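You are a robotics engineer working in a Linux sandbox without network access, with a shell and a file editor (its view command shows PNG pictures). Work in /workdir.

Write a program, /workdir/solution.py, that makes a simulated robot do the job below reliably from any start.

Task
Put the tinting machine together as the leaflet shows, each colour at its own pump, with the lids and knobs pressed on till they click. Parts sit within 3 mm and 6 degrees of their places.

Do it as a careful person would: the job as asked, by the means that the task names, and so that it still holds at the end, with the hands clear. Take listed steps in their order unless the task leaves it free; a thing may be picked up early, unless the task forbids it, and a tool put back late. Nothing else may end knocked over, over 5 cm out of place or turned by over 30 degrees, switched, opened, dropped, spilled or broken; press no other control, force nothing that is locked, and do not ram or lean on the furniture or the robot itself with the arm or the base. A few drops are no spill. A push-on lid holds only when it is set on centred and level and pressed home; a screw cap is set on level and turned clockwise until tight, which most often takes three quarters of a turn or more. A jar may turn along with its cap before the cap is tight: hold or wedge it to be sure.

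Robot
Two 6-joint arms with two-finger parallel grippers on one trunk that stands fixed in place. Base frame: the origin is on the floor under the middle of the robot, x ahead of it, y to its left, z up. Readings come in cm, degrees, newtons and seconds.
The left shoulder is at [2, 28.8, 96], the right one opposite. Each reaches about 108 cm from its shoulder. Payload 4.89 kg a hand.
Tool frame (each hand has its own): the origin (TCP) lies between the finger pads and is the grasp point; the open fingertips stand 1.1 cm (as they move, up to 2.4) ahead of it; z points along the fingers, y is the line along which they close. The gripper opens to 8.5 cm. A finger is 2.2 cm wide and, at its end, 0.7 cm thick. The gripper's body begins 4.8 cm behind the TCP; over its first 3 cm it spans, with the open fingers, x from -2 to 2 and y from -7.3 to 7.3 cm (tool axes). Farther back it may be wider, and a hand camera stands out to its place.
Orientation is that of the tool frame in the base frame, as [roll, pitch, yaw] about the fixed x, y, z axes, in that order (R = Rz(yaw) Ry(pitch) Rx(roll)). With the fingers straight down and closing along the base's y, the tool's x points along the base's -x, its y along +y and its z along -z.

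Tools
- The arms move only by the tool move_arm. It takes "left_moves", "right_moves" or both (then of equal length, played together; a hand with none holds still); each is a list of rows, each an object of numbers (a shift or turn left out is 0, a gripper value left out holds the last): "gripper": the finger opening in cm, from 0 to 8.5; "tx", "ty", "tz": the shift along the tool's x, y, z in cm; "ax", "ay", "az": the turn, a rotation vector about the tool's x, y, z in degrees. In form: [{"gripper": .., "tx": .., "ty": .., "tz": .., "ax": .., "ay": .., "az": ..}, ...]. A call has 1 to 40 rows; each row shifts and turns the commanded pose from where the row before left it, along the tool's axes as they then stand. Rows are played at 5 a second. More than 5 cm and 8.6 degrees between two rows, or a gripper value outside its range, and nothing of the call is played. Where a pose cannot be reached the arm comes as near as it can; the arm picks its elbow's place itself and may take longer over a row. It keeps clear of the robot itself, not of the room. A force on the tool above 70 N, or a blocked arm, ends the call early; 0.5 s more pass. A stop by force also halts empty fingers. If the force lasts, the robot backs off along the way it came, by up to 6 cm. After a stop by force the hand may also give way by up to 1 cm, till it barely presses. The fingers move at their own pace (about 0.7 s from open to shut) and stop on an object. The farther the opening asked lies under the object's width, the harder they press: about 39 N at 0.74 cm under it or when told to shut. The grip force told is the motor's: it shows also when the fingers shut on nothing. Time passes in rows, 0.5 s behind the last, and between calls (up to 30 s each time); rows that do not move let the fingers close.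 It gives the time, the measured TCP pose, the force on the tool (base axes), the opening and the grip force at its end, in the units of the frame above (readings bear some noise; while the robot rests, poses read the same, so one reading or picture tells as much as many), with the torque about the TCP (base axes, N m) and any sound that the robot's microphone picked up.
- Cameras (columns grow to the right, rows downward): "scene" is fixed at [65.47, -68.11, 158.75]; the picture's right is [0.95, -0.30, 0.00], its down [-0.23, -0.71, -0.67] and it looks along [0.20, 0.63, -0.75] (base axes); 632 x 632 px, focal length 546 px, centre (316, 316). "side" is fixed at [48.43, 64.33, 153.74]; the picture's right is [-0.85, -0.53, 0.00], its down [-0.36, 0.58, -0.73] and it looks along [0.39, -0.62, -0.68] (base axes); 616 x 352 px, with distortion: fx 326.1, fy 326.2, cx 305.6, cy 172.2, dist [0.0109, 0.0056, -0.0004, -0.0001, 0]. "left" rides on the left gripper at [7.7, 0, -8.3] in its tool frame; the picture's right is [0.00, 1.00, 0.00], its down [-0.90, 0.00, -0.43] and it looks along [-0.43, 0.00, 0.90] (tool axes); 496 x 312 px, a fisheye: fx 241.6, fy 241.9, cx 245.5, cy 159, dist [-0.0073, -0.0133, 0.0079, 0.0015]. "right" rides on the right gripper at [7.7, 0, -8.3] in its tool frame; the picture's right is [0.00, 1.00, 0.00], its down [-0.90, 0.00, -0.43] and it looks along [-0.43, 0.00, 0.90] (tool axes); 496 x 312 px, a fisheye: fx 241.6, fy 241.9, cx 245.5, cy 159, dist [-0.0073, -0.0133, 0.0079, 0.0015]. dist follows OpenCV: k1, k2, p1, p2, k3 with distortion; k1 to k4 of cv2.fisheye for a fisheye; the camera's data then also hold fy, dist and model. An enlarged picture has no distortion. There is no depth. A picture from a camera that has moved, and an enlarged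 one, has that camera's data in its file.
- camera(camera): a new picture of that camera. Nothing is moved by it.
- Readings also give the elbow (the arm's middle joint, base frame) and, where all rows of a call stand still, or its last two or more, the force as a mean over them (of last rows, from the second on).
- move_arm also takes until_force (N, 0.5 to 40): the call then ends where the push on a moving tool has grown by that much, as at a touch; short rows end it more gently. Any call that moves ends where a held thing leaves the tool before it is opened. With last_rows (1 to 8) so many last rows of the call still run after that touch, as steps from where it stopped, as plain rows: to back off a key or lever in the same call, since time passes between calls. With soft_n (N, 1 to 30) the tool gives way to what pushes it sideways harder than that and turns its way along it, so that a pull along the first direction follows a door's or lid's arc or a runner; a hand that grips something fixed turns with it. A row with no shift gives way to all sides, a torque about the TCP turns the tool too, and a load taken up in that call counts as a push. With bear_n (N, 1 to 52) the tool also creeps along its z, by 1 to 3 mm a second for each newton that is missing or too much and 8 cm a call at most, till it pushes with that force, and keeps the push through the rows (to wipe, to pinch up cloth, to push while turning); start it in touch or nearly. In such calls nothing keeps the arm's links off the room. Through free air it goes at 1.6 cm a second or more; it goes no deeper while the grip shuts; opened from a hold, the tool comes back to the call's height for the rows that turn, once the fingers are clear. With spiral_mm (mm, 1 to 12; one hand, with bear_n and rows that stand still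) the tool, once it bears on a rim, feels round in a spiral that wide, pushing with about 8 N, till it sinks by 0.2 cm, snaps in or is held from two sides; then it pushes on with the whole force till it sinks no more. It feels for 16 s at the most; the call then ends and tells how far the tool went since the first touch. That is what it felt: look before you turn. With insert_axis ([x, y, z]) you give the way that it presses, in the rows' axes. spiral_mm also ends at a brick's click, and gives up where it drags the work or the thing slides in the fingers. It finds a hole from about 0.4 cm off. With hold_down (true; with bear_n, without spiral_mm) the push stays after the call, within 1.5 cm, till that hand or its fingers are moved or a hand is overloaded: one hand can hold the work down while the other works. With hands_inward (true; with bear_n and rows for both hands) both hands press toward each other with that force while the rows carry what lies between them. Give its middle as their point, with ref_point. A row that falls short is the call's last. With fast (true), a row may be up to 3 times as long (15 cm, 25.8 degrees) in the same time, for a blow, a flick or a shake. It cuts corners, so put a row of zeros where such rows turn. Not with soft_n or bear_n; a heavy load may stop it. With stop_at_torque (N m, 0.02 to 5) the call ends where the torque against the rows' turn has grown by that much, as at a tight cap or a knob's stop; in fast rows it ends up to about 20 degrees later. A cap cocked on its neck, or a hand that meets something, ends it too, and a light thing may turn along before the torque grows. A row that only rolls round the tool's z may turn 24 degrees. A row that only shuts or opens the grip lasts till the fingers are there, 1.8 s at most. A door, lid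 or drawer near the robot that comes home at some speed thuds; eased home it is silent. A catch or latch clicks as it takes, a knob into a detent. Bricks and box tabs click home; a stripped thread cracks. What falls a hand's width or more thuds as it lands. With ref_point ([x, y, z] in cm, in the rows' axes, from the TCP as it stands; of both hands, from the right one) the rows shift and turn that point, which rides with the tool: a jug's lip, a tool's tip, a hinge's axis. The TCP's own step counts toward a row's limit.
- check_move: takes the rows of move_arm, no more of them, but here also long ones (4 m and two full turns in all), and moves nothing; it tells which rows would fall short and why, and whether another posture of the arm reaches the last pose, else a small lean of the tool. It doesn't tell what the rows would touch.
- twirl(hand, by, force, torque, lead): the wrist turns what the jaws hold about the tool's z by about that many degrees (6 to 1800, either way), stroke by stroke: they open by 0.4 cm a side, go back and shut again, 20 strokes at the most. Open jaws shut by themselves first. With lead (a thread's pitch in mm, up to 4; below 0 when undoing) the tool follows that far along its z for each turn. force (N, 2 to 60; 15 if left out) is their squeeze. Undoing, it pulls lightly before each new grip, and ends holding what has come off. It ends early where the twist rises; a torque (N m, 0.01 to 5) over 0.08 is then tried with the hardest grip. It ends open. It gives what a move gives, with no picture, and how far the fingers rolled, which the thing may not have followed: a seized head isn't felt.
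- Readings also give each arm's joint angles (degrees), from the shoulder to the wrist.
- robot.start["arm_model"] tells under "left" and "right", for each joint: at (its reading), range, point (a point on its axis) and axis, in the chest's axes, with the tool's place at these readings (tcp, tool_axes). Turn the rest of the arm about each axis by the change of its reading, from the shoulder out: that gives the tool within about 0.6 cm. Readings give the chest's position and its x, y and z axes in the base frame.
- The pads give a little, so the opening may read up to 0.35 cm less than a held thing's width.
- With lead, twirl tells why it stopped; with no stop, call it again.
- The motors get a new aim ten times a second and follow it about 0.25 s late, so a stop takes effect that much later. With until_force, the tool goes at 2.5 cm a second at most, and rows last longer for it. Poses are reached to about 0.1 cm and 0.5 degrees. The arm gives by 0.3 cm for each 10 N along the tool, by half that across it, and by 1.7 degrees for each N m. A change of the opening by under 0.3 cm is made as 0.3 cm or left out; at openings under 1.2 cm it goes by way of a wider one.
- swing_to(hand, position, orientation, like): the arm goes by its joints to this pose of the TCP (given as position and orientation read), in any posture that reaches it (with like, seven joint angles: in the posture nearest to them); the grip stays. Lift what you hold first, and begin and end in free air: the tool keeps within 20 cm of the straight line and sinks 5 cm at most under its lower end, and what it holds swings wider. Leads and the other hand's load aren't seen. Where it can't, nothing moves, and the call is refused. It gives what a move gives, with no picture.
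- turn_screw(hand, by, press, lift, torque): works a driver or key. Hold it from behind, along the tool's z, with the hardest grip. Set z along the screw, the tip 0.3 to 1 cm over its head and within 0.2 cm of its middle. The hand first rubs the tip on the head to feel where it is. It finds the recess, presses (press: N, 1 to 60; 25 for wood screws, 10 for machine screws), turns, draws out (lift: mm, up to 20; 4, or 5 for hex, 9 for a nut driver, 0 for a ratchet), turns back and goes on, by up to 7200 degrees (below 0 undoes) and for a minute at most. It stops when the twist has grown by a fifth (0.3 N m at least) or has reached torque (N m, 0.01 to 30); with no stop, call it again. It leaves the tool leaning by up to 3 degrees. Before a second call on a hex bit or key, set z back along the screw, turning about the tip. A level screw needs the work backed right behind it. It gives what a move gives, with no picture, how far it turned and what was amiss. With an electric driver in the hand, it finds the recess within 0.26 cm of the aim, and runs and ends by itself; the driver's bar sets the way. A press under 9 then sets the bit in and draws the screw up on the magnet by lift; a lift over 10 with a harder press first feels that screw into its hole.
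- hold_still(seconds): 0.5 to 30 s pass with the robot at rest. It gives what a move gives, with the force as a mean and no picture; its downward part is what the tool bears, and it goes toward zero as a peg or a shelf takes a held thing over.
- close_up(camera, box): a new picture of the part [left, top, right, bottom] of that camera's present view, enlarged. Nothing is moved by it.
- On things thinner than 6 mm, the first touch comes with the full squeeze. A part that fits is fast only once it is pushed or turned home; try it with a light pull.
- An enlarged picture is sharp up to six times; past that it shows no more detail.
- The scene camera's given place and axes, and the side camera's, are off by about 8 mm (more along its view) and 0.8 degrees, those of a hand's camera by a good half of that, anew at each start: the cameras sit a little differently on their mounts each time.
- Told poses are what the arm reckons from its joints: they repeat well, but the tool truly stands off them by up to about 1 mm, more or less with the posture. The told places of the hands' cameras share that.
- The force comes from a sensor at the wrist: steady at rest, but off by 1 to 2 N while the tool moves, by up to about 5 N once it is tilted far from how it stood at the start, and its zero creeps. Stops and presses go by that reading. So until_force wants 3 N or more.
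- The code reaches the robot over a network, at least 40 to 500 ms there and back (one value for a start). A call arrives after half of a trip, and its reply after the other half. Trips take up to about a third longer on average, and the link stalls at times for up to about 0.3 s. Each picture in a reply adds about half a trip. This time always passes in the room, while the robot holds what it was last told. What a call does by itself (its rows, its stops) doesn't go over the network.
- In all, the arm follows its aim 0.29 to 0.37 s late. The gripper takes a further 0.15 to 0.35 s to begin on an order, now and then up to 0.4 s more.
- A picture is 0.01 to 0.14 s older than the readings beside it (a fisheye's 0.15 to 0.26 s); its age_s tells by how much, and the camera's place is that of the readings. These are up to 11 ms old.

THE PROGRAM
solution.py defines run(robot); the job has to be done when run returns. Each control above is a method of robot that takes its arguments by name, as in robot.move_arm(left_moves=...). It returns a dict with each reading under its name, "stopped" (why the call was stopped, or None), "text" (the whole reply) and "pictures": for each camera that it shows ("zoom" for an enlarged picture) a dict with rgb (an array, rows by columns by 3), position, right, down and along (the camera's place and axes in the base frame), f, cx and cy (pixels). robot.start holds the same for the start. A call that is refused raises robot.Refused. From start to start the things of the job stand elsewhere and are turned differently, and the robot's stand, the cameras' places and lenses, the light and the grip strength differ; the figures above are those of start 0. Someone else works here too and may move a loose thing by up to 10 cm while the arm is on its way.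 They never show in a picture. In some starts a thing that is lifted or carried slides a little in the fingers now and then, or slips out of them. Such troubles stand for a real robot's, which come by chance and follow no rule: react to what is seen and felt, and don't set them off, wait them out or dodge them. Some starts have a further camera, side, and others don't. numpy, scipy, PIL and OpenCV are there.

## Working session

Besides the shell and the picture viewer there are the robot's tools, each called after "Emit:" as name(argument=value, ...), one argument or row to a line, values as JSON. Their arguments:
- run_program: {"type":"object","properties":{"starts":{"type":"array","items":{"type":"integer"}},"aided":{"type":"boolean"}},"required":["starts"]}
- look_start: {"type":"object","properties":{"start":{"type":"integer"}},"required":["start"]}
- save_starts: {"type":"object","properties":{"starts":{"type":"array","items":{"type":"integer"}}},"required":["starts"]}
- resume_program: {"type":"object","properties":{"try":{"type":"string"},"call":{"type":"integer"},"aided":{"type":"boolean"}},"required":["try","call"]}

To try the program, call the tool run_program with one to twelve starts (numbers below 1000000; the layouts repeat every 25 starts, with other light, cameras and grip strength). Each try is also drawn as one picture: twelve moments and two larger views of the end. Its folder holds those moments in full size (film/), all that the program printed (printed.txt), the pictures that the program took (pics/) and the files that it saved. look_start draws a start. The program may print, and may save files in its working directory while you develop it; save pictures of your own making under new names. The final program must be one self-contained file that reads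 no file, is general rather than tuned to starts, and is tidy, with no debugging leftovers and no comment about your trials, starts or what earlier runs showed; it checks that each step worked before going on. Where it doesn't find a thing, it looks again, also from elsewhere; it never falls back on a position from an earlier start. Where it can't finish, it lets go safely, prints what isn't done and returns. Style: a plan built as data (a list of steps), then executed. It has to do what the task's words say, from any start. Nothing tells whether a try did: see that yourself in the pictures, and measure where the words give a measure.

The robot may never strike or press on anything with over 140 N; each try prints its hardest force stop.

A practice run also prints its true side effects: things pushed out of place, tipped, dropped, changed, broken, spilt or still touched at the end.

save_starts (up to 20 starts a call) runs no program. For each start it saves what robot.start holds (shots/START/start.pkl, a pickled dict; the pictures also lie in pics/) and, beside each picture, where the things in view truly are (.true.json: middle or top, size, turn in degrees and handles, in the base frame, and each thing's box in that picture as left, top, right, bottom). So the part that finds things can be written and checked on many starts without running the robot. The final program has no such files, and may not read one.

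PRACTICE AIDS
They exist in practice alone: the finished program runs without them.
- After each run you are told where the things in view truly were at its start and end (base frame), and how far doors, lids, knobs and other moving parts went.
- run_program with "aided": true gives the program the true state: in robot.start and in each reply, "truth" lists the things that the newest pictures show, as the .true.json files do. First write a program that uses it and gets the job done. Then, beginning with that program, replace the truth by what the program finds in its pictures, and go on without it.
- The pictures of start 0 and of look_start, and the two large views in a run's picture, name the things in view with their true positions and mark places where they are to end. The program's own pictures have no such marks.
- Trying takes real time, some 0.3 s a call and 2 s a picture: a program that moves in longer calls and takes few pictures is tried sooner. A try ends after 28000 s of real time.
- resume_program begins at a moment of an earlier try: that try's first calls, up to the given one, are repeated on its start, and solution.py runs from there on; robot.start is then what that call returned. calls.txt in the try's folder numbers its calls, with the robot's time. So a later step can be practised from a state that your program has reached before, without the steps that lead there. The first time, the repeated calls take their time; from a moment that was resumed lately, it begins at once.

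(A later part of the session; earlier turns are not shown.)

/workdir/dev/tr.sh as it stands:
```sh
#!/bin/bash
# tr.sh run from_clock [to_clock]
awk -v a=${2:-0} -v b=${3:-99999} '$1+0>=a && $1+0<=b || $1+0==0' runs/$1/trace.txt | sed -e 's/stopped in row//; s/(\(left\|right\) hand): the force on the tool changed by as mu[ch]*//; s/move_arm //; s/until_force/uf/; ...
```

```bash
cd /workdir; for r in 130 131 132 133 136 137 146 152; do echo "=== $r"; grep -E "INJECT|TROUBLE|SEARCH|free hands" runs/019_start$r/trace.txt | cut -c1-170; done
```

```text
=== 130
  67.9   SEARCH EVERYWHERE ['paddle']
 248.6   INJECT drop in thread red canister row 1 of 5
 260.3 TROUBLE mount canister 2 of 3: the part slipped out
 260.3   free hands [('left', 'red canister', 4.24), ('right', None, 8.5)]
 292.9   INJECT drop in travel blue canister row 15 of 16
 299.0 TROUBLE mount canister 2 of 3: the hand was stopped on its way, or lost its hold
 299.0   free hands [('left', 'blue canister', 4.16), ('right', None, 8.5)]
 316.5 TROUBLE mount canister 2 of 3: no way to grip it
 316.5   free hands [('left', None, 4.16), ('right', None, 8.5)]
 324.2 TROUBLE mount canister 2 of 3: no way to grip it
 324.2   free hands [('left', None, 4.16), ('right', None, 8.5)]
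 328.5 TROUBLE mount canister 2 of 3: no way to grip it
 328.5   free hands [('left', None, 4.16), ('right', None, 8.5)]
 332.7 TROUBLE mount canister 2 of 3: no way to grip it
 332.7   free hands [('left', None, 4.16), ('right', None, 8.5)]
 342.0 TROUBLE Not done: mount canister 2 of 3; mount canister 3 of 3; mount paddle 1 of 3; mount paddle 2 of 3; mount paddle 3 of 3; mount lid 1 of 3; mount lid 2 of 3; 
=== 131
 171.5   INJECT drop in travel blue canister row 5 of 18
 175.5 TROUBLE mount canister 2 of 3: the hand was stopped on its way, or lost its hold
 175.5   free hands [('left', 'blue canister', 4.16), ('right', None, 8.5)]
 286.2   INJECT drop in lift paddle row 1 of 7
 331.4   INJECT drop in thread paddle row 1 of 5
 339.4 TROUBLE mount paddle 2 of 3: the part slipped out
 339.4   free hands [('left', None, 6.76), ('right', 'paddle', 0.0)]
 365.6   SEARCH EVERYWHERE ['paddle']
 401.7 TROUBLE mount paddle 2 of 3: a paddle was not found
 401.7   free hands [('left', None, 8.5), ('right', None, 8.5)]
 437.0   SEARCH EVERYWHERE ['paddle']
 474.1 TROUBLE mount paddle 2 of 3: a paddle was not found
 474.1   free hands [('left', None, 8.5), ('right', None, 8.5)]
 514.8   SEARCH EVERYWHERE ['paddle']
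 552.4 TROUBLE mount paddle 2 of 3: a paddle was not found
 552.4   free hands [('left', None, 8.5), ('right', None, 8.5)]
 591.9   SEARCH EVERYWHERE ['paddle']
 629.3 TROUBLE mount paddle 2 of 3: a paddle was not found
 629.3   free hands [('left', None, 8.5), ('right', None, 8.5)]
 669.0   SEARCH EVERYWHERE ['paddle']
 707.0 TROUBLE mount paddle 2 of 3: a paddle was not found
 707.0   free hands [('left', None, 8.5), ('right', None, 8.5)]
 727.6 TROUBLE Not done: mount paddle 2 of 3; mount paddle 3 of 3; mount lid 1 of 3; mount lid 2 of 3; mount lid 3 of 3; mount knob 1 of 3; mount knob 2 of 3; mount knob 
=== 132
 130.5   INJECT drop in thread blue canister row 1 of 5
 140.6 TROUBLE mount canister 1 of 3: the part slipped out
 140.6   free hands [('left', 'blue canister', 4.25), ('right', None, 8.5)]
 180.9   INJECT drop in lift red canister row 1 of 7
 382.9   INJECT drop in travel paddle row 10 of 11
 387.6 TROUBLE mount paddle 3 of 3: the hand was stopped on its way, or lost its hold
 387.6   free hands [('left', None, 6.8), ('right', 'paddle', 0.0)]
 404.6   SEARCH EVERYWHERE ['paddle']
 446.1 TROUBLE mount paddle 3 of 3: a paddle was not found
 446.1   free hands [('left', None, 8.47), ('right', None, 8.47)]
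 474.4   SEARCH EVERYWHERE ['paddle']
 517.1 TROUBLE mount paddle 3 of 3: a paddle was not found
 517.1   free hands [('left', None, 8.47), ('right', None, 8.47)]
 551.6   SEARCH EVERYWHERE ['paddle']
 594.6 TROUBLE mount paddle 3 of 3: a paddle was not found
 594.6   free hands [('left', None, 8.47), ('right', None, 8.47)]
 628.5   SEARCH EVERYWHERE ['paddle']
 671.3 TROUBLE mount paddle 3 of 3: a paddle was not found
 671.3   free hands [('left', None, 8.47), ('right', None, 8.47)]
 704.8   SEARCH EVERYWHERE ['paddle']
 748.1 TROUBLE mount paddle 3 of 3: a paddle was not found
 748.1   free hands [('left', None, 8.47), ('right', None, 8.47)]
 768.7 TROUBLE Not done: mount paddle 3 of 3; mount lid 1 of 3; mount lid 2 of 3; mount lid 3 of 3; mount knob 1 of 3; mount knob 2 of 3; mount knob 3 of 3; mount plunger
=== 133
 163.5   INJECT drop in travel yellow canister row 4 of 18
 167.0 TROUBLE mount canister 2 of 3: the hand was stopped on its way, or lost its hold
 167.0   free hands [('left', 'yellow canister', 4.16), ('right', None, 8.5)]
 412.8   INJECT drop in lift lid row 6 of 7
 416.9 TROUBLE mount lid 1 of 3: the part slipped out
 416.9   free hands [('left', 'lid', 4.88), ('right', None, 2.37)]
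 529.1 TROUBLE mount lid 3 of 3: the part is not where it was
 529.1   free hands [('left', None, 7.52), ('right', None, 2.37)]
=== 136
 339.2   INJECT drop in thread paddle row 1 of 5
 350.3 TROUBLE mount paddle 3 of 3: the part slipped out
 350.3   free hands [('left', None, 6.79), ('right', 'paddle', 0.0)]
 368.5   SEARCH EVERYWHERE ['paddle']
 413.3 TROUBLE mount paddle 3 of 3: a paddle was not found
 413.3   free hands [('left', None, 8.47), ('right', None, 8.5)]
 445.8   SEARCH EVERYWHERE ['paddle']
 491.6 TROUBLE mount paddle 3 of 3: a paddle was not found
 491.6   free hands [('left', None, 8.47), ('right', None, 8.5)]
 528.2   SEARCH EVERYWHERE ['paddle']
 574.6 TROUBLE mount paddle 3 of 3: a paddle was not found
 574.6   free hands [('left', None, 8.47), ('right', None, 8.5)]
 610.6   SEARCH EVERYWHERE ['paddle']
 656.7 TROUBLE mount paddle 3 of 3: a paddle was not found
 656.7   free hands [('left', None, 8.47), ('right', None, 8.5)]
 691.5   SEARCH EVERYWHERE ['paddle']
 738.2 TROUBLE mount paddle 3 of 3: a paddle was not found
 738.2   free hands [('left', None, 8.47), ('right', None, 8.5)]
 757.8 TROUBLE Not done: mount paddle 3 of 3; mount lid 1 of 3; mount lid 2 of 3; mount lid 3 of 3; mount knob 1 of 3; mount knob 2 of 3; mount knob 3 of 3; mount plunger
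=== 137
 161.3 TROUBLE mount canister 2 of 3: the part is not where it was
 161.3   free hands [('left', None, 6.73), ('right', None, 8.5)]
 290.9   INJECT drop in lift paddle row 5 of 7
 294.8 TROUBLE mount paddle 1 of 3: the part slipped out
 294.8   free hands [('left', None, 8.47), ('right', 'paddle', 0.0)]
 512.6   INJECT drop in lift lid row 2 of 7
 516.1 TROUBLE mount lid 2 of 3: the part slipped out
 516.1   free hands [('left', 'lid', 4.88), ('right', None, 2.44)]
 599.3 TROUBLE mount lid 3 of 3: the hand was stopped on its way, or lost its hold
 599.3   free hands [('left', 'lid', 4.88), ('right', None, 2.44)]
 631.0   INJECT drop in thread lid row 1 of 5
 639.6 TROUBLE mount lid 3 of 3: the part slipped out
 639.6   free hands [('left', 'lid', 4.85), ('right', None, 2.44)]
 668.9   SEARCH EVERYWHERE ['lid']
 713.3 TROUBLE mount lid 3 of 3: a lid was not found
 713.3   free hands [('left', None, 8.5), ('right', None, 8.47)]
 737.4   SEARCH EVERYWHERE ['lid']
 782.4 TROUBLE mount lid 3 of 3: a lid was not found
 782.4   free hands [('left', None, 8.5), ('right', None, 8.47)]
 805.8   SEARCH EVERYWHERE ['lid']
 849.7 TROUBLE mount lid 3 of 3: a lid was not found
 849.7   free hands [('left', None, 8.5), ('right', None, 8.47)]
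 873.6   SEARCH EVERYWHERE ['lid']
 918.1 TROUBLE mount lid 3 of 3: a lid was not found
 918.1   free hands [('left', None, 8.5), ('right', None, 8.47)]
 927.2 TROUBLE Not done: mount lid 3 of 3; mount knob 1 of 3; mount knob 2 of 3; mount knob 3 of 3; mount plunger 1 of 3; mount plunger 2 of 3; mount plunger 3 of 3; insp
=== 146
 277.3   INJECT drop in lift paddle row 4 of 7
 281.3 TROUBLE mount paddle 1 of 3: the part slipped out
 281.3   free hands [('left', None, 6.77), ('right', 'paddle', 0.0)]
 403.6   INJECT drop in thread paddle row 1 of 5
 415.5 TROUBLE mount paddle 3 of 3: the part slipped out
 415.5   free hands [('left', None, 6.77), ('right', 'paddle', 0.0)]
 436.4   SEARCH EVERYWHERE ['paddle']
 485.6 TROUBLE mount paddle 3 of 3: a paddle was not found
 485.6   free hands [('left', None, 8.5), ('right', None, 8.5)]
 521.9   SEARCH EVERYWHERE ['paddle']
 573.4 TROUBLE mount paddle 3 of 3: a paddle was not found
 573.4   free hands [('left', None, 8.5), ('right', None, 8.5)]
 611.5   SEARCH EVERYWHERE ['paddle']
 661.5 TROUBLE mount paddle 3 of 3: a paddle was not found
 661.5   free hands [('left', None, 8.5), ('right', None, 8.5)]
 699.1   SEARCH EVERYWHERE ['paddle']
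 749.6 TROUBLE mount paddle 3 of 3: a paddle was not found
 749.6   free hands [('left', None, 8.5), ('right', None, 8.5)]
 785.4   SEARCH EVERYWHERE ['paddle']
 836.7 TROUBLE mount paddle 3 of 3: a paddle was not found
 836.7   free hands [('left', None, 8.5), ('right', None, 8.5)]
 858.1 TROUBLE Not done: mount paddle 3 of 3; mount lid 1 of 3; mount lid 2 of 3; mount lid 3 of 3; mount knob 1 of 3; mount knob 2 of 3; mount knob 3 of 3; mount plunger
=== 152
 310.1   INJECT drop in lift paddle row 6 of 7
 314.3 TROUBLE mount paddle 2 of 3: the part slipped out
 314.3   free hands [('left', None, 6.77), ('right', 'paddle', 0.0)]
 785.2   INJECT drop in travel knob row 8 of 23
 790.0 TROUBLE mount knob 3 of 3: the hand was stopped on its way, or lost its hold
 790.0   free hands [('left', None, 6.01), ('right', 'knob', 1.55)]
```

```bash
cd /workdir; W=200 dev/tr.sh 019_start137 560 670; echo; W=200 dev/tr.sh 019_start130 240 335
```

```text
 563.7 mounted lid True e0.70 p1.00 ev59 off [-0.08 -0.02 0.1 ] tilt 0.2 err [0.08 -0.02 -0.19] tilt 0.1/0 pic 72
 571.7 {'uf': 38} STOP None heard snap F [-3.7, 1.4, 24.4] at [85.49, 6.67, 94.1]
 576.0 pressed
 576.0 mounted lid True e0.67 p1.00 ev57 off [0.02 -0. -0.01] tilt 0.0 err [-0.02 -0.02 0.01] tilt 0.1/0 pic 73
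 576.0 pick lid [80.3 47.6 81.5] t15 left cost 3.6 w5.88 th10 lean7 station 9.0
 582.0 hover e0.61 p1.00 ev55 moved [-0.01 -0. -0.01] err [-0.01 -0.07 -0.03] tilt 15.4/15 pic 74
 593.8 width 5.92 F [-0.4 -0.2 1.1]
 599.3 {} STOP 12 (left hand): the held thing left the tool; the comma heard thud F [-0.2, 0.2, 0.3] at [87.17, 25.39, 99.11]
 599.3 TROUBLE mount lid 3 of 3: the hand was stopped on its way, or lost its hold
 599.3 free hands [('left', 'lid', 4.88), ('right', None, 2.44)]
 601.8 locate lid [87.36 25.34 82.97]
 609.4 located [86.33 33.45 81.63] err [0.03 0.05 0.03] tilt 0.0/0 pic 77
 609.4 pick lid [86.3 33.4 81.6] t0 left cost 4.4 w5.88 th10 lean10 station 9.0
 612.7 hover e0.59 p1.00 ev55 moved [-0.02 -0.02 -0. ] err [0. 0.03 0.03] tilt 0.0/0 pic 78
 622.1 width 5.85 F [-0.5 0.3 0.4]
 628.8 hold e0.48 p1.00 ev34 foot moved [0.1 -0.06 -0.06] swung 0.6 err [0.07 -0.08 -0.12] tilt 0.4/0 pic 79
 628.8 seat moved [0.03 0.07 0.06] aside [-0.07 0.04] Me 0.59
 631.0 INJECT drop in thread lid row 1 of 5
 634.1 {} STOP the held thing left the tool (injected) F [-0.5, 0.2, 0.4] at [84.4, -1.78, 98.24]
 639.6 TROUBLE mount lid 3 of 3: the part slipped out
 639.6 free hands [('left', 'lid', 4.85), ('right', None, 2.44)]
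 642.0 locate lid [84.72 -1.88 82.97]
 668.9 SEARCH EVERYWHERE ['lid']

 246.3 hold e0.52 p1.00 ev45 foot moved [0.1 -0. 0.08] swung 0.8 err [0.32 -0.1 0.22] tilt 0.7/0 pic 46
 246.3 seat moved [0. -0.11 0.17] aside [0. 0.] Me 0.54
 248.6 INJECT drop in thread red canister row 1 of 5
 251.5 {} STOP the held thing left the tool (injected) F [-0.7, -0.4, 0.7] at [74.8, 10.98, 94.18]
 260.3 {'uf': 5} STOP 3 (left hand): the held thing left the tool; the comman F [-0.5, -1.1, 2.4] at [74.75, 10.97, 90.92]
 260.3 TROUBLE mount canister 2 of 3: the part slipped out
 260.3 free hands [('left', 'red canister', 4.24), ('right', None, 8.5)]
 262.6 locate red canister [74.9 10.93 83.17]
 271.7 located [74.9 11.11 87.57] err [0.1 0.01 0.27] tilt 177.5/0 pic 49
 271.7 pick blue canister [77.2 21.4 84.9] t0 left cost 0.5 w5.2 th10 lean10 station 9.0
 278.9 hover e0.49 p1.00 ev61 moved [0.15 -0.11 0.01] err [0.25 -0.1 0.18] tilt 0.0/0 pic 50
 290.8 width 5.15 F [0. 0.5 1.2]
 292.9 INJECT drop in travel blue canister row 15 of 16
 299.0 {} STOP the held thing left the tool (injected) F [-0.1, 0.0, 0.2] at [74.94, -6.93, 94.98]
 299.0 TROUBLE mount canister 2 of 3: the hand was stopped on its way, or lost its hold
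 299.0 free hands [('left', 'blue canister', 4.16), ('right', None, 8.5)]
 301.3 locate blue canister [75.04 -7.02 83.17]
 316.5 located [74.62 -6.97 87.27] err [-0.18 0.03 -0.03] tilt 178.0/0 pic 53
 316.5 TROUBLE mount canister 2 of 3: no way to grip it
 316.5 free hands [('left', None, 4.16), ('right', None, 8.5)]
 324.2 TROUBLE mount canister 2 of 3: no way to grip it
 324.2 free hands [('left', None, 4.16), ('right', None, 8.5)]
 328.5 TROUBLE mount canister 2 of 3: no way to grip it
 328.5 free hands [('left', None, 4.16), ('right', None, 8.5)]
 332.7 TROUBLE mount canister 2 of 3: no way to grip it
 332.7 free hands [('left', None, 4.16), ('right', None, 8.5)]
```

```bash
cd /workdir; cat dev/p7_plan.py dev/p5_find.py
```

```text
# ------------------------------------------------------------------ choosing grasps

HOVER = 6.0     # how far behind a grasp the hand stops to look
ABOVE = 3.0     # how high over its place a held part is looked at
FIRM = 0.25     # the least length of contact that holds a part
GOOD = 4.0      # a move that costs less than this is taken at once
REGRASP = 5.0   # the cost of setting a part down and gripping it anew
SPINS = frame(axes=turn(np.outer(np.arange(0, 360, 10), UP)))


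def backed(pose, distance):
    return shifted(pose, -distance * pose[..., :3, 2])


@dataclass
class Grasps:
    poses: np.ndarray     # of the tool, in the part's frame
    widths: np.ndarray
    costs: np.ndarray


def contact(kind, width, tool):
    """The length of a part's stretch of this width that lies between the pads; `tool` is in the part's frame."""
    _, low, _, high = next(grip for grip in kind.grips if grip[0] == width)
    x, _, z = apply(inverse(tool), np.outer(np.linspace(low, high, 80), UP)).T
    return (high - low) * np.mean(ramp(np.minimum(1.1 - np.abs(x), fingertip(width) - z), 0, 0.45))


@functools.cache
def grasps(kind):
    """The grasps that hold a part well and do not leave the camera looking down its axis."""
    shape, rows = kind.make(kind.colours[0]), []
    for width, low, best, high in kind.grips:
        points, margins = hand_points(round(width + PLAY, 1))
        for lean, aside, depth in itertools.product(
                [*range(-160, -69, 10), *range(-10, 161, 10)], (-0.5, 0, 0.5),
                (-0.15, 0, 0.15, 0.3, 0.45, 0.6, 0.8, 1.0, 1.3, 1.7)):
            axes = leaning(0, lean)
            pose = frame(best * UP - axes @ [aside, 0, fingertip(width) - depth], axes)
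            length = contact(kind, width, pose)
            if length > FIRM and np.all(shape.distance(apply(SPINS[:9:4] @ pose, points)) > 1.5 * margins):
                rows.append((pose, width, 1.2 * max(min(high - low, 1.8) / length - 1, 0) + 0.5 * abs(aside)))
    return Grasps(*map(np.array, zip(*rows)))


def tightness(ground, others, tight):
    """The cost of coming this near to the ground and to other things."""
    cost = 1.5 * np.exp(-ground / 0.25) + 2.5 * np.exp(-others / 0.5)
    return np.where(np.minimum(ground, others) < -tight, np.inf, cost)


class Site:
    """The ways in which one hand can take or leave a part at one pose, with each of some grasps."""

    def __init__(self, bench, hand, part, pose, holds, rise=2.0, care=1.0, tight=0.0):
        self.bench, self.hand, self.part, self.rise, self.tight = bench, hand, part, rise, tight
        self.pose, self.widths = pose, holds.widths
        self.tools = frame(pose[:3, 3], axes_from(pose[:3, 2], UP + [0.01, 0, 0])) @ SPINS @ holds.poses[:, None]
        self.posture, self.rough = np.full((2,) + self.tools.shape[:2], np.inf)
        lean = angle_between(self.tools[..., :3, 2], -UP)
        chosen = lean < 95
        tools = self.tools[chosen]
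        joints, reached = hand.chain.joints(np.stack([tools, shifted(tools, rise * UP)]))
        cost = care * (lean[chosen] / 38) ** 2 + (tools[:, 2, 1] / 0.35) ** 2 + hand.chain.strain(joints).max(0)
        for failed in bench.setbacks:
            same_place = np.linalg.norm((backed(tools, -1.8) - backed(failed, -1.8))[:, :3, 3], axis=1) < 2
            cost += same_place * np.where(np.sum(tools[:, :3, :3] * failed[:3, :3], (1, 2)) > 2.75, 4.5, 1.5)
        self.posture[chosen] = np.where(reached.all(0), cost, np.inf)
        chosen = self.posture < self.posture.min(1, keepdims=True) + 2
        shut = holds.widths[np.nonzero(chosen)[0]]
        corners = [np.c_[np.full_like(width, x), y * (width / 2 + out), fingertip(width)]
                   for x in (-1.1, 1.1) for y in (-1, 1) for width, out in ((shut + PLAY, 0.8), (shut, 0))]
        tips = apply(self.tools[chosen], np.stack(corners, 1))
        others = bench.room(tips, part, bench.tray).min(-1) - 0.1
        ground = np.minimum(others, bench.tray.distance(tips).min(-1) - 0.1)
        self.rough[chosen] = self.posture[chosen] + tightness(ground, others, tight)
        self.bound = self.rough.min(1)
        self.known = {}

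    def best(self, k):
        """The cost and the tool's pose of the best way with grasp k."""
        if k in self.known:
            return self.known[k]
        order = np.argsort(np.where(np.isfinite(self.rough[k]), self.rough[k], self.posture[k] + 99))
        bench, shut, wide, best = self.bench, self.widths[k], self.widths[k] + PLAY, (np.inf, None)
        for spins in np.split(order[np.isfinite(self.posture[k, order])], [3, 10]):
            if len(spins) and best[0] >= self.rough[k, spins[0]] + 0.5:
                tools = self.tools[k, spins]
                stops = np.stack([tools, backed(tools, 2), backed(tools, HOVER), shifted(tools, self.rise * UP)])
                ground = np.minimum(*(bench.slack(self.hand, tools, width, self.part) for width in (wide, shut)))
                others = bench.slack(self.hand, stops, wide, self.part, bench.tray).min(0)
                costs = self.posture[k, spins] + tightness(ground, others, self.tight)
                best = min(best, (costs.min(), tools[costs.argmin()]), key=lambda row: row[0])
        self.known[k] = best
        return best


@dataclass
class Move:
    """Taking a part with one hand and leaving it elsewhere."""
    cost: float = np.inf
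    hand: Hand = None
    part: Thing = None
    width: float = None
    pick: np.ndarray = None    # the tool's pose where it takes the part
    drop: np.ndarray = None    # and where it leaves it
    goal: np.ndarray = None    # the part's pose there
    station: float = None      # None if it is only set down


def cheapest(moves):
    return min(moves, key=lambda move: move.cost, default=Move())


def join(source, target, limit):
    """The best move between two sites of one hand, if one costs less than the limit."""
    holds = grasps(source.part.kind)
    bounds, move = holds.costs + source.bound + target.bound, Move()
    for tried, k in enumerate(np.argsort(bounds)):
        if bounds[k] + 0.05 * tried >= min(move.cost - 0.2, limit):
            break
        first, pick = source.best(k)
        second, drop = target.best(k) if np.isfinite(first) else (np.inf, None)
        cost = holds.costs[k] + first + second
        if cost < min(move.cost, limit):
            move = Move(cost, source.hand, source.part, holds.widths[k], pick, drop, target.pose)
    return move


class Planner:
    def __init__(self, bench, hands):
        self.bench, self.hands = bench, hands

    def site(self, hand, part, pose, **options):
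        return Site(self.bench, hand, part, pose, grasps(part.kind), **options)

    def rest_poses(self, part, hand):
        """Poses in which a part can be set down, on the freest spots within a hand's easy reach."""
        bench, shape = self.bench, part.shape
        grid = np.r_[np.mgrid[-6:6.1:1.5, -35:35.1:1.25, 0:1].reshape(3, -1).T,
                     [(x, y, -TRAY_THICKNESS) for x in (-3, 0, 3) for y in (-48, 48)]]
        spots = apply(bench.tray.pose, grid)
        free = np.min([thing.distance(spots + 2 * UP) for thing in bench.things(part, bench.tray)]
                      + [np.linalg.norm(grid - [0, y, 0], axis=1) - 1 for y in SOCKETS], 0)
        merit = np.minimum(free, 7) + grid[:, 2] - 0.05 * np.abs(grid[:, 0]) - 0.5 * np.maximum(
            np.linalg.norm((spots - hand.chain.base)[:, :2], axis=1) - 82, 0)
        for _ in range(2):
            spot = spots[np.argmax(merit)]
            merit[np.linalg.norm(spots - spot, axis=1) < 9] = -np.inf
            for tilt in part.kind.rests:
                for axes in attitudes(tilt, 8 if tilt else 1, (45,)):
                    pose = frame(spot - np.r_[(axes @ shape.middle)[:2], (shape.corners @ axes[2]).min()], axes)
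                    if bench.room(apply(pose, shape.skin) + UP, part).min() > 0.45:
                        yield pose

    def leave(self, hand, poses, rise=2.0):
        """The best of some poses to leave the held part at, and the tool's pose for that."""
        hold = Grasps(inverse(hand.held)[None], np.array([hand.width]), np.zeros(1))
        options = [(*Site(self.bench, hand, hand.holding, pose, hold, rise, tight=0.35).best(0), pose) for pose in poses]
        cost, tool, pose = min(options, key=lambda row: row[0], default=(np.inf, None, None))
        if np.isinf(cost):
            raise Trouble("it sits badly in the hand")
        return pose, tool

    def pressing(self, hand, part):
        """A pose of the tool that has the lower edge of its fingertips across the middle of a part's top."""
        height, opening = part.kind.press
        axes = leaning(0, np.arange(10, 51, 10))
        holds = Grasps(frame(height * UP - axes @ [1.1, 0, fingertip(opening)], axes), np.full(5, opening), np.zeros(5))
        site = Site(self.bench, hand, part, part.pose, holds)
        return min(map(site.best, range(5)), key=lambda row: row[0])

    def next_move(self, wanted):
        """The best way to get one of the pairs (part, station) mounted, or a step toward that."""
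        @functools.cache
        def source(hand, part):
            return self.site(hand, part, part.pose)

        @functools.cache
        def seat(hand, part, station):
            return self.site(hand, part, part.kind.seat_pose(self.bench.machine.pose, station),
                             rise=part.kind.entry + ABOVE, care=1.5)

        best = Move()
        for (part, station), hand in sorted(itertools.product(wanted, self.hands), key=lambda row: (
                np.linalg.norm(row[0][0].middle - row[1].chain.base))):
            if best.cost > GOOD and source(hand, part).bound.min() < best.cost:
                move = join(source(hand, part), seat(hand, part, station), best.cost)
                move.station = station
                best = cheapest([best, move])
        for (part, station), near in itertools.product(dict(wanted).items(), self.hands):
            for pose in self.rest_poses(part, near):
                limit = best.cost - REGRASP - 4
                if limit > 2:
                    rests = [self.site(hand, part, pose) for hand in self.hands]
                    first = cheapest(join(source(rest.hand, part), rest, limit) for rest in rests)
                    if first.part:
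                        first.cost += REGRASP + cheapest(
                            join(rest, seat(rest.hand, part, station), limit + 4 - first.cost) for rest in rests).cost
                        best = cheapest([best, first])
        if not best.part:
            raise Trouble("no way to grip it")
        return best


# ------------------------------------------------------------------ finding things

@dataclass(eq=False)
class Thing:
    shape: Shape
    kind: Kind = None
    colour: str = ""
    pose: np.ndarray = None    # None while its place is not known
    last: np.ndarray = None    # where it was before that
    doubt: bool = False        # it needs a close look before it is gripped
    station: float = None      # where on the machine it is mounted
    done: bool = False         # it has been seen in its seat

    @property
    def middle(self):
        return apply(self.pose, self.shape.middle)

    def forget(self):
        if self.pose is not None:
            self.last, self.pose = self.pose, None

    def unmount(self):
        self.station, self.done, self.doubt = None, False, True

    def distance(self, points):
        return self.shape.distance(apply(inverse(self.pose), points))


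class Volume:
    """What several pictures say about each cell of a block of space: its paints, and level edges through it."""
    FINE = 3

    def __init__(self, views, low, high, cell, known=()):
        self.low, self.cell = np.array(low, float), cell
        nx, ny, nz = np.ceil((np.array(high) - low) / cell).astype(int)
        self.names = [*PAINTS, "cos", "sin"]
        sums = np.zeros((nz, nx, ny, len(self.names) + 1), np.float32)
        for view in views:
            corner, layers = self.ground_map(view, known)
            eye = view.pose[:3, 3]
            for k in range(nz):
                scale = (eye[2] - low[2]) / max(eye[2] - low[2] - k * cell, 1.0)
                x, y = (eye[:2] + (self.low[:2] - eye[:2]) * scale - corner) / cell
                sums[k] += cv2.warpAffine(layers, np.array([[scale, 0, y], [0, scale, x]]), (ny, nx),
                                          flags=cv2.INTER_LINEAR | cv2.WARP_INVERSE_MAP)
        seen = sums[..., -1]
        self.layers = {name: sums[..., k] / (seen + 0.05) for k, name in enumerate(self.names)}
        for name in self.names[:-2]:
            self.layers[name] = np.exp(self.layers[name]) * np.minimum(seen, 1)

    def ground_map(self, view, known):
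        """The picture laid out on the block's floor, as weighted layers, and the place of its first cell."""
        eye, fine = view.pose[:3, 3], self.cell / self.FINE
        rays = view.rays(view.size * np.array([[0, 0], [0, 1], [1, 0], [1, 1]]))
        spots = eye[:2] + rays[:, :2] * ((eye[2] - self.low[2]) / np.maximum(-rays[:, 2:], 0.6))
        corner, counts = spots.min(0), np.ceil(np.ptp(spots, axis=0) / self.cell).astype(int)
        origin = np.r_[corner - fine * (self.FINE - 1) / 2, self.low[2]]
        lens = np.array([[view.f, 0, view.centre[0]], [0, view.f, view.centre[1]], [0, 0, 1]])
        to_pixels = lens @ view.pose[:3, :3].T @ np.c_[[0, fine, 0], [fine, 0, 0], origin - eye]
        rgb, free = (cv2.warpPerspective(image, to_pixels, tuple(counts[::-1] * self.FINE),
                                         flags=cv2.INTER_LINEAR | cv2.WARP_INVERSE_MAP)
                     for image in (cv2.GaussianBlur(np.float32(view.rgb), (0, 0), 0.8), view.free(known)))
        gx, gy = np.gradient(rgb, axis=(0, 1)) / (rgb.mean(2, keepdims=True) + 30)
        xx, yy, xy = (gx * gx).sum(2), (gy * gy).sum(2), (gx * gy).sum(2)
        edges = [cv2.GaussianBlur(e / (xx + yy + 0.06 ** 2), (0, 0), 1.2) for e in (xx - yy, 2 * xy)]
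        paints = paint_maps(rgb, view.camera.white)
        layers = [np.log(0.1 + 0.9 * paints[name]) for name in PAINTS] + edges + [free]
        layers = np.stack([layer * (free > 0.99) for layer in layers], -1).astype(np.float32)
        return corner, layers.reshape(counts[0], self.FINE, counts[1], self.FINE, -1).mean((1, 3))

    def template(self, shape, axes):
        """Terms (layer, points, weights) whose sum tells how well the shape, so turned, fits at a place."""
        points, normals = shape.skin @ axes.T, shape.normals @ axes.T
        halo = points + normals * np.where(normals[:, 2:] > 0.7, 4, 2) * self.cell
        inside = normals[:, 2] > -0.7
        around = inside & (shape.distance(halo @ axes) > 1.5 * self.cell)
        terms = []
        for name in set(shape.paints[inside]) - {""}:
            for places, chosen, sign in ((points, inside, 1), (halo, around, -1)):
                places = places[chosen & (shape.paints == name)]
                terms.append((name, places, np.full(len(places), sign / chosen.sum())))
        lines = shape.lines(axes.T @ [0.5, 0.3, 60])
        lines = lines[lines.strong & (np.abs(lines.along @ axes[2]) < 0.7)]
        x, y = unit((lines.along @ axes.T)[:, :2]).T
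        return terms + [(name, lines.points @ axes.T, weights / len(x))
                        for name, weights in (("cos", y * y - x * x), ("sin", -2 * x * y))]

    def summed(self, name, points, weights, floors):
        """The weighted sum of a layer over these points, for every shift of them across the lowest levels."""
        layer = self.layers[name]
        total = np.zeros((floors,) + layer.shape[1:], np.float32)
        for at, weight in zip(np.round(points / self.cell).astype(int)[:, [2, 0, 1]], np.float32(weights)):
            low, high = np.maximum(-at, 0), np.minimum(layer.shape - at, total.shape)
            if np.all(high > low):
                total[tuple(map(slice, low, high))] += weight * layer[tuple(map(slice, low + at, high + at))]
        return total

    def search(self, shape, turns, floors, count, least=-np.inf):
        """The best poses of a shape that rests, in one of these turns, on one of the lowest levels."""
        found = []
        for axes in turns:
            corners = shape.corners @ axes.T
            origin = np.r_[(axes @ shape.middle)[:2], corners[:, 2].min()]
            score, scarcest = 0, 1
            for name, points, weights in self.template(shape, axes):
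                term = self.summed(name, points - origin, weights, floors)
                score = score + term
                if name in PAINTS and weights.sum() > 0.2:
                    scarcest = np.minimum(scarcest, term / weights.sum())
            score -= 0.3 * ramp(scarcest, 0.33, 0.15)
            best = score.max(0)
            peaks = np.argwhere(best == cv2.dilate(best, np.ones((7, 7))))
            for i, j in peaks[np.argsort(-best[tuple(peaks.T)])[:count]]:
                place = self.low + self.cell * np.array([i, j, score[:, i, j].argmax()])
                found.append((best[i, j], frame(place - origin, axes)))
        kept = []
        for score, pose in sorted(found, key=lambda row: -row[0]):
            if len(kept) < count and score > least and all(
                    np.linalg.norm(apply(pose, shape.middle) - apply(other, shape.middle)) > 4 * self.cell
                    or angle_between(pose[:3, 2], other[:3, 2]) > 50 for _, other in kept):
                kept.append((score, pose))
        return kept


def calibrate(cameras, machine, views):
    """Finds the cameras' true places on the hands together with the machine's pose, and how white looks to them."""
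    prior = machine.pose
    stiffness = np.r_[3, 3, 2, np.radians([0.25, 0.6, 10]), [0.5, 0.5, 0.8, *np.radians([0.6] * 3)] * 2] ** -2.0
    for reach in (0.8, 0.6, 0.6, 0.5, 0.4, 0.3, 0.3, 0.2, 0.2, 0.15, 0.1, 0.07, 0.05, 0.05):
        matrix = np.diag(stiffness)
        pull = stiffness * np.concatenate(
            [-departure(machine.pose, prior)] + [departure(camera.pose, Camera.NOMINAL) for camera in cameras])
        for view in views:
            found, block = match(view, machine.shape, machine.pose, reach), 6 + 6 * cameras.index(view.camera)
            if found:
                h, g = found.normal_equations(machine.pose, view.pose)
                rows = np.r_[:6, block:block + 6]
                matrix[np.ix_(rows, rows)] += h
                pull[rows] += g
        steps = np.linalg.solve(matrix, pull).reshape(3, 6)
        machine.pose = nudged(machine.pose, steps[0])
        for camera, step in zip(cameras, steps[1:]):
            camera.pose = nudged(camera.pose, -step)
    deck = apply(machine.pose, [(x, y, DECK + 0.1) for x in (-12.8, -4.5, 4.5, 12.8) for y in (-1.5, 0, 1.5, 3, 4.5)])
    for camera in cameras:
        camera.white = np.median(np.concatenate([view.colours(view.project(deck[view.shows(deck, [machine])]), 1)
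                                                 for view in views if view.camera is camera]), 0)


def views_of(pose, shape, views, others):
    """The few views that show most of a thing, largest."""
    points = apply(pose, shape.corners[::5])
    shares = [view.shows(points, others).mean() for view in views]
    sizes = [share ** 3 * view.f / np.linalg.norm(view.pose[:3, 3] - pose[:3, 3]) for share, view in zip(shares, views)]
    return [views[k] for k in np.argsort(sizes)[::-1][:4] if shares[k] > 0.4]
```

```bash
cd /workdir; cat dev/p2_shapes.py
```

```text
# ------------------------------------------------------------------ solids

@dataclass
class Lines:
    """Samples along the edges of a solid, as seen from one eye point."""
    points: np.ndarray
    along: np.ndarray     # the edge's direction
    out: np.ndarray       # a direction that leads out of the solid
    strong: np.ndarray    # an outline, not just a crease or a change of paint
    paint: np.ndarray     # the paint inside an outline, else ""

    def __getitem__(self, keep):
        return Lines(*(column[keep] for column in vars(self).values()))

    @staticmethod
    def join(pieces):
        return Lines(*map(np.concatenate, zip(*(vars(piece).values() for piece in pieces))))


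class Lathe:
    """A solid of revolution. Its profile is rows of (r, z, paint of the face that follows)."""

    def __init__(self, profile, at=(0, 0, 0), seen=True):
        self.at, self.seen = np.array(at, float), seen
        self.rz = np.array([row[:2] for row in profile], float)
        self.paint = np.array([row[2] for row in profile[:-1]])
        self.step = np.diff(self.rz, axis=0)
        self.length = np.linalg.norm(self.step, axis=1)
        self.normal = unit(self.step[:, ::-1] * [1, -1])
        corners = np.flatnonzero(self.rz[1:-1, 0] > 0) + 1
        counts = np.clip(np.round(self.rz[corners, 0] * 22).astype(int), 14, 48)
        self.corner = np.repeat(corners, counts)
        self.corner_way = heading(np.concatenate([np.arange(n) * 360 / n for n in counts]))
        sides = np.flatnonzero(np.abs(self.step[:, 1]) > 0.2)
        counts = np.ceil(self.length[sides] / 0.31).astype(int)
        self.side = np.repeat(sides, counts)
        self.side_part = np.concatenate([[]] + [(np.arange(n) + 0.5) / n for n in counts])

    def _spin(self, rz, way):
        return rz[:, :1] * way + rz[:, 1:] * UP

    def lines(self, eye):
        eye, k, way = eye - self.at, self.corner, self.corner_way
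        points = self._spin(self.rz[k], way)
        normals = [self._spin(self.normal[k + d], way) for d in (-1, 0)]
        before, after = (np.sum(n * (eye - points), 1) > 0 for n in normals)
        outline = before != after
        paint = np.where(outline, self.paint[np.where(before, k - 1, k)], "")
        pieces = [Lines(points + self.at, np.cross(UP, way), unit(sum(normals)), outline, paint)[before | after]]
        k = self.side
        rz, normal = self.rz[k] + self.side_part[:, None] * self.step[k], self.normal[k]
        cosine = (rz[:, 0] - normal[:, 1] * (eye[2] - rz[:, 1]) / normal[:, 0]) / max(np.hypot(*eye[:2]), 1e-6)
        for sign in (-1, 1):
            way = heading(np.degrees(np.arctan2(eye[1], eye[0]) + sign * np.arccos(np.clip(cosine, -1, 1))))
            pieces.append(Lines(self._spin(rz, way) + self.at, unit(self._spin(self.step[k], way)),
                                self._spin(normal, way), np.ones(len(k), bool), self.paint[k])
                          [(np.abs(cosine) < 1) & (normal[:, 0] > 0)])
        return Lines.join(pieces)

    def hides(self, points, eye):
        """Whether the solid lies between the points and the eye."""
        p, d = (points - self.at)[:, None], (eye - points)[:, None]
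        (r, z), (dr, dz) = self.rz[:-1].T, self.step.T
        dz = np.where(np.abs(dz) < 1e-3, 1e-3, dz)
        r0, r1 = r + (p[..., 2] - z) * dr / dz, d[..., 2] * dr / dz
        a = d[..., 0] ** 2 + d[..., 1] ** 2 - r1 ** 2
        b = p[..., 0] * d[..., 0] + p[..., 1] * d[..., 1] - r0 * r1
        square = b * b - a * (p[..., 0] ** 2 + p[..., 1] ** 2 - r0 ** 2)
        hidden = np.zeros(len(points), bool)
        for sign in (-1, 1):
            t = (sign * np.sqrt(np.maximum(square, 0)) - b) / np.where(a == 0, 1e-9, a)
            part = (p[..., 2] + t * d[..., 2] - z) / dz
            hidden |= np.any((square > 0) & (t > 0) & (t < 1) & (part >= 0) & (part <= 1), 1)
        return hidden

    def skin(self, spacing):
        """Points spread over the surface, their normals and their paints."""
        area = 2 * np.pi * (self.rz[:-1, 0] + self.step[:, 0] / 2) * self.length
        n = np.arange(int(area.sum() / spacing ** 2) + 4) + 0.5
        place = np.interp(n / len(n) * area.sum(), np.r_[0, np.cumsum(area)], np.arange(len(self.rz)))
        k, way = place.astype(int), heading(n * 137.508)
        rz = self.rz[k] + (place - k)[:, None] * self.step[k]
        return self._spin(rz, way) + self.at, self._spin(self.normal[k], way), self.paint[k]

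    def corners(self):
        return np.concatenate([self._spin(self.rz, way) + self.at for way in heading(np.arange(0, 360, 22.5))])

    def distance(self, points):
        """Distance from the profile, taken as filled up to the axis; below zero inside."""
        x, y, z = (points - self.at).T
        sides = np.flatnonzero(self.step[:, 1] > 0)
        (r0, z0), (r1, z1) = self.rz[sides].T[..., None], self.rz[sides + 1].T[..., None]
        radial, axial = np.sqrt(x * x + y * y) - np.maximum(r0, r1), np.maximum(z0 - z, z - z1)
        return np.where((radial > 0) & (axial > 0), np.sqrt(radial ** 2 + axial ** 2), np.maximum(radial, axial)).min(0)


class Prism:
    """A convex outline in the x-z plane, counterclockwise, drawn out along y and then placed."""

    def __init__(self, outline, half, paint, pose=np.eye(4), seen=True):
        self.paint, self.seen = paint, seen
        ring = np.insert(np.array(outline, float), 1, 0, axis=1)
        n, side = len(ring), np.array([0, half, 0.0])
        self.vertices = apply(pose, np.r_[ring - side, ring + side])
        normals = np.r_[unit(np.cross([0, 1, 0], np.roll(ring, -1, 0) - ring)), [[0, -1, 0], [0, 1, 0]]]
        self.normal = normals @ pose[:3, :3].T
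        self.level = (self.vertices @ self.normal.T).max(0)
        edges = np.array([row for k in range(n) for row in (
            (k, (k + 1) % n, k, n), (n + k, n + (k + 1) % n, k, n + 1), (k, n + k, (k - 1) % n, k))])
        start, step = self.vertices[edges[:, 0]], self.vertices[edges[:, 1]] - self.vertices[edges[:, 0]]
        counts = np.round(np.linalg.norm(step, axis=1) ** 0.8 / 0.41).astype(int)
        k = np.repeat(np.arange(len(edges)), counts)
        part = np.concatenate([(np.arange(c) + 0.5) / max(c, 1) for c in counts])
        self.points, self.along, self.faces = start[k] + part[:, None] * step[k], unit(step[k]), edges[k, 2:]

    def lines(self, eye):
        facing = (self.normal @ eye > self.level)[self.faces]
        outline = facing[:, 0] != facing[:, 1]
        return Lines(self.points, self.along, unit(self.normal[self.faces].sum(1)), outline,
                     np.where(outline, self.paint, ""))[facing.any(1)]

    def hides(self, points, eye):
        room, rate = self.level - points @ self.normal.T, (eye - points) @ self.normal.T
        t = room / np.where(rate == 0, 1e-9, rate)
        return np.where(rate < 0, t, 0).max(1).clip(0) < np.where(rate >= 0, t, 1).min(1).clip(None, 1)

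    def skin(self, spacing):
        low, high = self.vertices.min(0), self.vertices.max(0)
        counts = np.ceil((high - low) / spacing).astype(int)
        grid = low + (np.indices(counts).reshape(3, -1).T + 0.5) / counts * (high - low)
        depth = self.level - grid @ self.normal.T
        point, face = np.nonzero((depth < spacing * 0.7) & (depth.min(1, keepdims=True) > 0))
        return (grid[point] + depth[point, face, None] * self.normal[face], self.normal[face],
                np.full(len(face), self.paint))

    def corners(self):
        return self.vertices

    def distance(self, points):
        return (self.normal @ points.T - self.level[:, None]).max(0)


def box(x, y, z, paint="", seen=False):
    """A block given by its ranges along the three axes."""
    outline = [(x[0], z[0]), (x[1], z[0]), (x[1], z[1]), (x[0], z[1])]
    return Prism(outline, (y[1] - y[0]) / 2, paint, frame([0, (y[0] + y[1]) / 2, 0]), seen)


class Shape:
    """A rigid thing made of solids."""

    def __init__(self, solids, spacing=0.6):
        self.solids = solids
        self.corners = np.concatenate([solid.corners() for solid in solids])
        self.middle = (self.corners.min(0) + self.corners.max(0)) / 2
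        self.radius = np.linalg.norm(self.corners - self.middle, axis=1).max()
        self.height = self.corners[:, 2].max()
        self.skin, self.normals, self.paints = map(np.concatenate, zip(*(s.skin(spacing) for s in solids)))

    def hides(self, points, eye):
        ray = unit(eye - points)
        near = np.linalg.norm(np.cross(self.middle - points, ray), axis=1) < self.radius
        hidden = np.zeros(len(points), bool)
        if near.any():
            hidden[near] = np.any([solid.hides(points[near], eye) for solid in self.solids], 0)
        return hidden

    def lines(self, eye):
        lines = Lines.join([solid.lines(eye) for solid in self.solids if solid.seen])
        return lines[~self.hides(lines.points + 0.015 * lines.out + 0.05 * unit(eye - lines.points), eye)]

    def distance(self, points):
        return np.min([solid.distance(points.reshape(-1, 3)) for solid in self.solids], 0).reshape(points.shape[:-1])


def canister_shape(colour):
    return Shape([Lathe([(r, z, colour) for r, z in (
        (0, 0), (2.46, 0), (2.6, 0.14), (2.6, 7.3), (2.52, 7.6), (2.39, 7.6), (2.28, 7.5), (2.28, 0.3), (0, 0.3))])],
        spacing=1.1)


def paddle_shape(_):
    fin = [(-1.91, 0), (1.91, 0), (2.16, 0.3), (2.16, 4.0), (0, 5.29), (-2.16, 4.0), (-2.16, 0.3)]
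    shaft = Lathe([(r, z, "white") for r, z in ((0, 0), (0.38, 0), (0.38, 9.45), (0.26, 9.7), (0, 9.7))])
    return Shape([shaft] + [Prism(fin, 0.14, "white", frame(axes=turn(UP * a))) for a in (0, 90)], spacing=0.7)


def lid_shape(_):
    return Shape([Lathe([(r, z, "black") for r, z in (
        (1.5, 0.9), (2.63, 0.9), (2.63, 0), (2.94, 0), (2.94, 1.1), (2.86, 1.2), (0.89, 1.2), (0.8, 1.5),
        (0.47, 1.5), (0.47, 0.9), (1.5, 0.9))])], spacing=0.8)


def knob_shape(_):
    return Shape([Lathe([(r, z, "grey") for r, z in (
        (0, 1.2), (0.42, 1.2), (0.42, 0.1), (0.52, 0), (0.8, 0), (0.8, 0.4), (1.3, 0.56), (1.3, 1.66),
        (1.15, 1.8), (0, 1.8))])], spacing=0.45)


def plunger_shape(colour):
    return Shape([Lathe([
        (0, 0, "white"), (0.47, 0, "white"), (0.64, 0.15, "white"), (0.64, 0.52, ""), (0.64, 0.69, "white"),
        (0.64, 1.12, ""), (0.64, 1.28, "white"), (0.64, 5, colour), (1.19, 5, colour), (1.19, 6.3, colour),
        (1.01, 6.6, colour), (0, 6.6, colour)])], spacing=0.5)


STATIONS = (-9.0, 0.0, 9.0)
DECK_HALF, DECK, RING_Y, PUMP_Y, PUMP_TOP = np.array([14, 6.2]), 2.62, 2.58, -3.8, 8.22


def dot_place(x):
    return np.array([x + 2.9, -4.0, DECK])


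def machine_shape(colours):
    solids = [box(*np.outer(DECK_HALF, [-1, 1]), (0.3, DECK), "white")]
    for x, colour in zip(STATIONS, colours):
        ring = ((2.9, 0), (3.08, 0), (3.08, 1.1), (2.99, 1.18), (2.79, 1.18), (2.66, 1.0), (2.66, 0), (2.9, 0))
        solids += [
            Lathe([(r, z, "black") for r, z in ring], (x, RING_Y, DECK)),
            Lathe([(0, 0, "steel"), (1.4, 0, "steel"), (1.4, 0.2, "steel"), (1.1, 0.35, "steel"), (1.1, 3.6, colour),
                   (1.1, 4.77, "steel"), (1.1, 5.6, "steel"), (0.77, 5.6, "steel"), (0.65, 5.47, "black"),
                   (0.65, 0.5, "black"), (0, 0.5, "black")], (x, PUMP_Y, DECK)),
            Lathe([(0, 0, "white"), (0.87, 0, colour), (0, 0.02, colour)], dot_place(x)),
            box((x - 0.35, x + 0.35), (-7.5, PUMP_Y), (DECK + 0.3, DECK + 1.7), "steel"),
            box((x - 0.4, x + 0.4), (PUMP_Y, RING_Y - 3), (DECK, DECK + 0.8), "black")]
    return Shape(solids, spacing=1.2)


TRAY_HALF, TRAY_THICKNESS, SOCKETS = np.array([11.2, 40.0]), 0.9, (-20, -28, -36)


def tray_shape():
    """The board that the parts come on; its origin is in the middle of its top."""
    socket = [(0, 0, "wood"), (1.39, 0, "wood"), (1.39, 1.5, "wood"), (0.72, 1.5, "black"), (0.72, 0.05, "black"),
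              (0, 0.05, "black")]
    board = box(*np.outer(TRAY_HALF, [-1, 1]), (-TRAY_THICKNESS, 0), "wood", True)
    return Shape([board] + [Lathe(socket, (-0.2, y, 0)) for y in SOCKETS], spacing=3)



def attitudes(tilt, directions=1, spins=(0,)):
    """Turns that tilt a thing toward so many directions, spun about its own axis."""
    return [turn(UP * a) @ turn([0, tilt, 0]) @ turn(UP * spin)
            for a in np.arange(directions) * 360 / directions for spin in spins]


@dataclass(eq=False)
class Kind:
    """A kind of part: how it is recognised, gripped and mounted."""
    name: str
    make: object           # builds its shape from its colour
    colours: tuple
    turns: list            # the ways it may lie about, in groups that are searched apart
    rests: tuple           # tilts at which it can be set down
    grips: tuple           # stretches of its axis to grip: width, then lowest, best and highest place
    seat: tuple            # y and z of its foot in the machine's frame, once mounted
    entry: float           # how far it travels into or onto its guide
    short: float           # it is in once it has no farther than this to go
    guides: tuple = ()     # the parts that it is threaded into or onto, in that order, if not the machine
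    press: tuple = ()      # for a part that clicks: height of the face to press and the finger opening for it

    def seat_pose(self, machine_pose, station):
        return machine_pose @ frame([station, *self.seat])


CANISTER = Kind("canister", canister_shape, COLOURS, [attitudes(0) + attitudes(16, 8), attitudes(90, 16), attitudes(180)],
                rests=(0, 90), grips=((5.2, 1.5, 6.3, 7.3),), seat=(RING_Y, DECK), entry=1.2, short=0.5)
PADDLE = Kind("paddle", paddle_shape, ("",) * 3,
              [attitudes(0, 1, range(0, 90, 15)) + attitudes(7, 4, range(0, 90, 15)),
               attitudes(90, 30, (45,)) + attitudes(97, 30, (45,))],
              rests=(0, 90), grips=((0.76, 5.5, 8.6, 9.45), (3.25, 0.3, 2.2, 4.0)),
              seat=(RING_Y, DECK + 0.37), entry=7.25, short=2.5, guides=("canister",))
LID = Kind("lid", lid_shape, ("",) * 3, [attitudes(0) + attitudes(14, 6), attitudes(180)],
           rests=(0, 60), grips=((5.88, 0, 0.55, 1.1),), seat=(RING_Y, DECK + 6.85), entry=3.25, short=0.55, guides=("paddle", "canister"),
           press=(1.2, 2.6))
KNOB = Kind("knob", knob_shape, ("",) * 3,
            [[axes] for axes in attitudes(0) + attitudes(45, 8) + attitudes(90, 12) + attitudes(180)],
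            rests=(0, 48, 90), grips=((2.6, 0.56, 1.1, 1.66),), seat=(RING_Y, DECK + 9.08), entry=1.0, short=0.55, guides=("paddle",),
            press=(1.8, 0.0))
PLUNGER = Kind("plunger", plunger_shape, COLOURS, [attitudes(0), attitudes(80, 24) + attitudes(92, 24), attitudes(180)],
               rests=(84,), grips=((2.38, 5, 5.65, 6.3), (1.28, 0.2, 3.0, 5)), seat=(PUMP_Y, PUMP_TOP - 5), entry=5.0, short=1.5)
KINDS = (CANISTER, PADDLE, LID, KNOB, PLUNGER)
```

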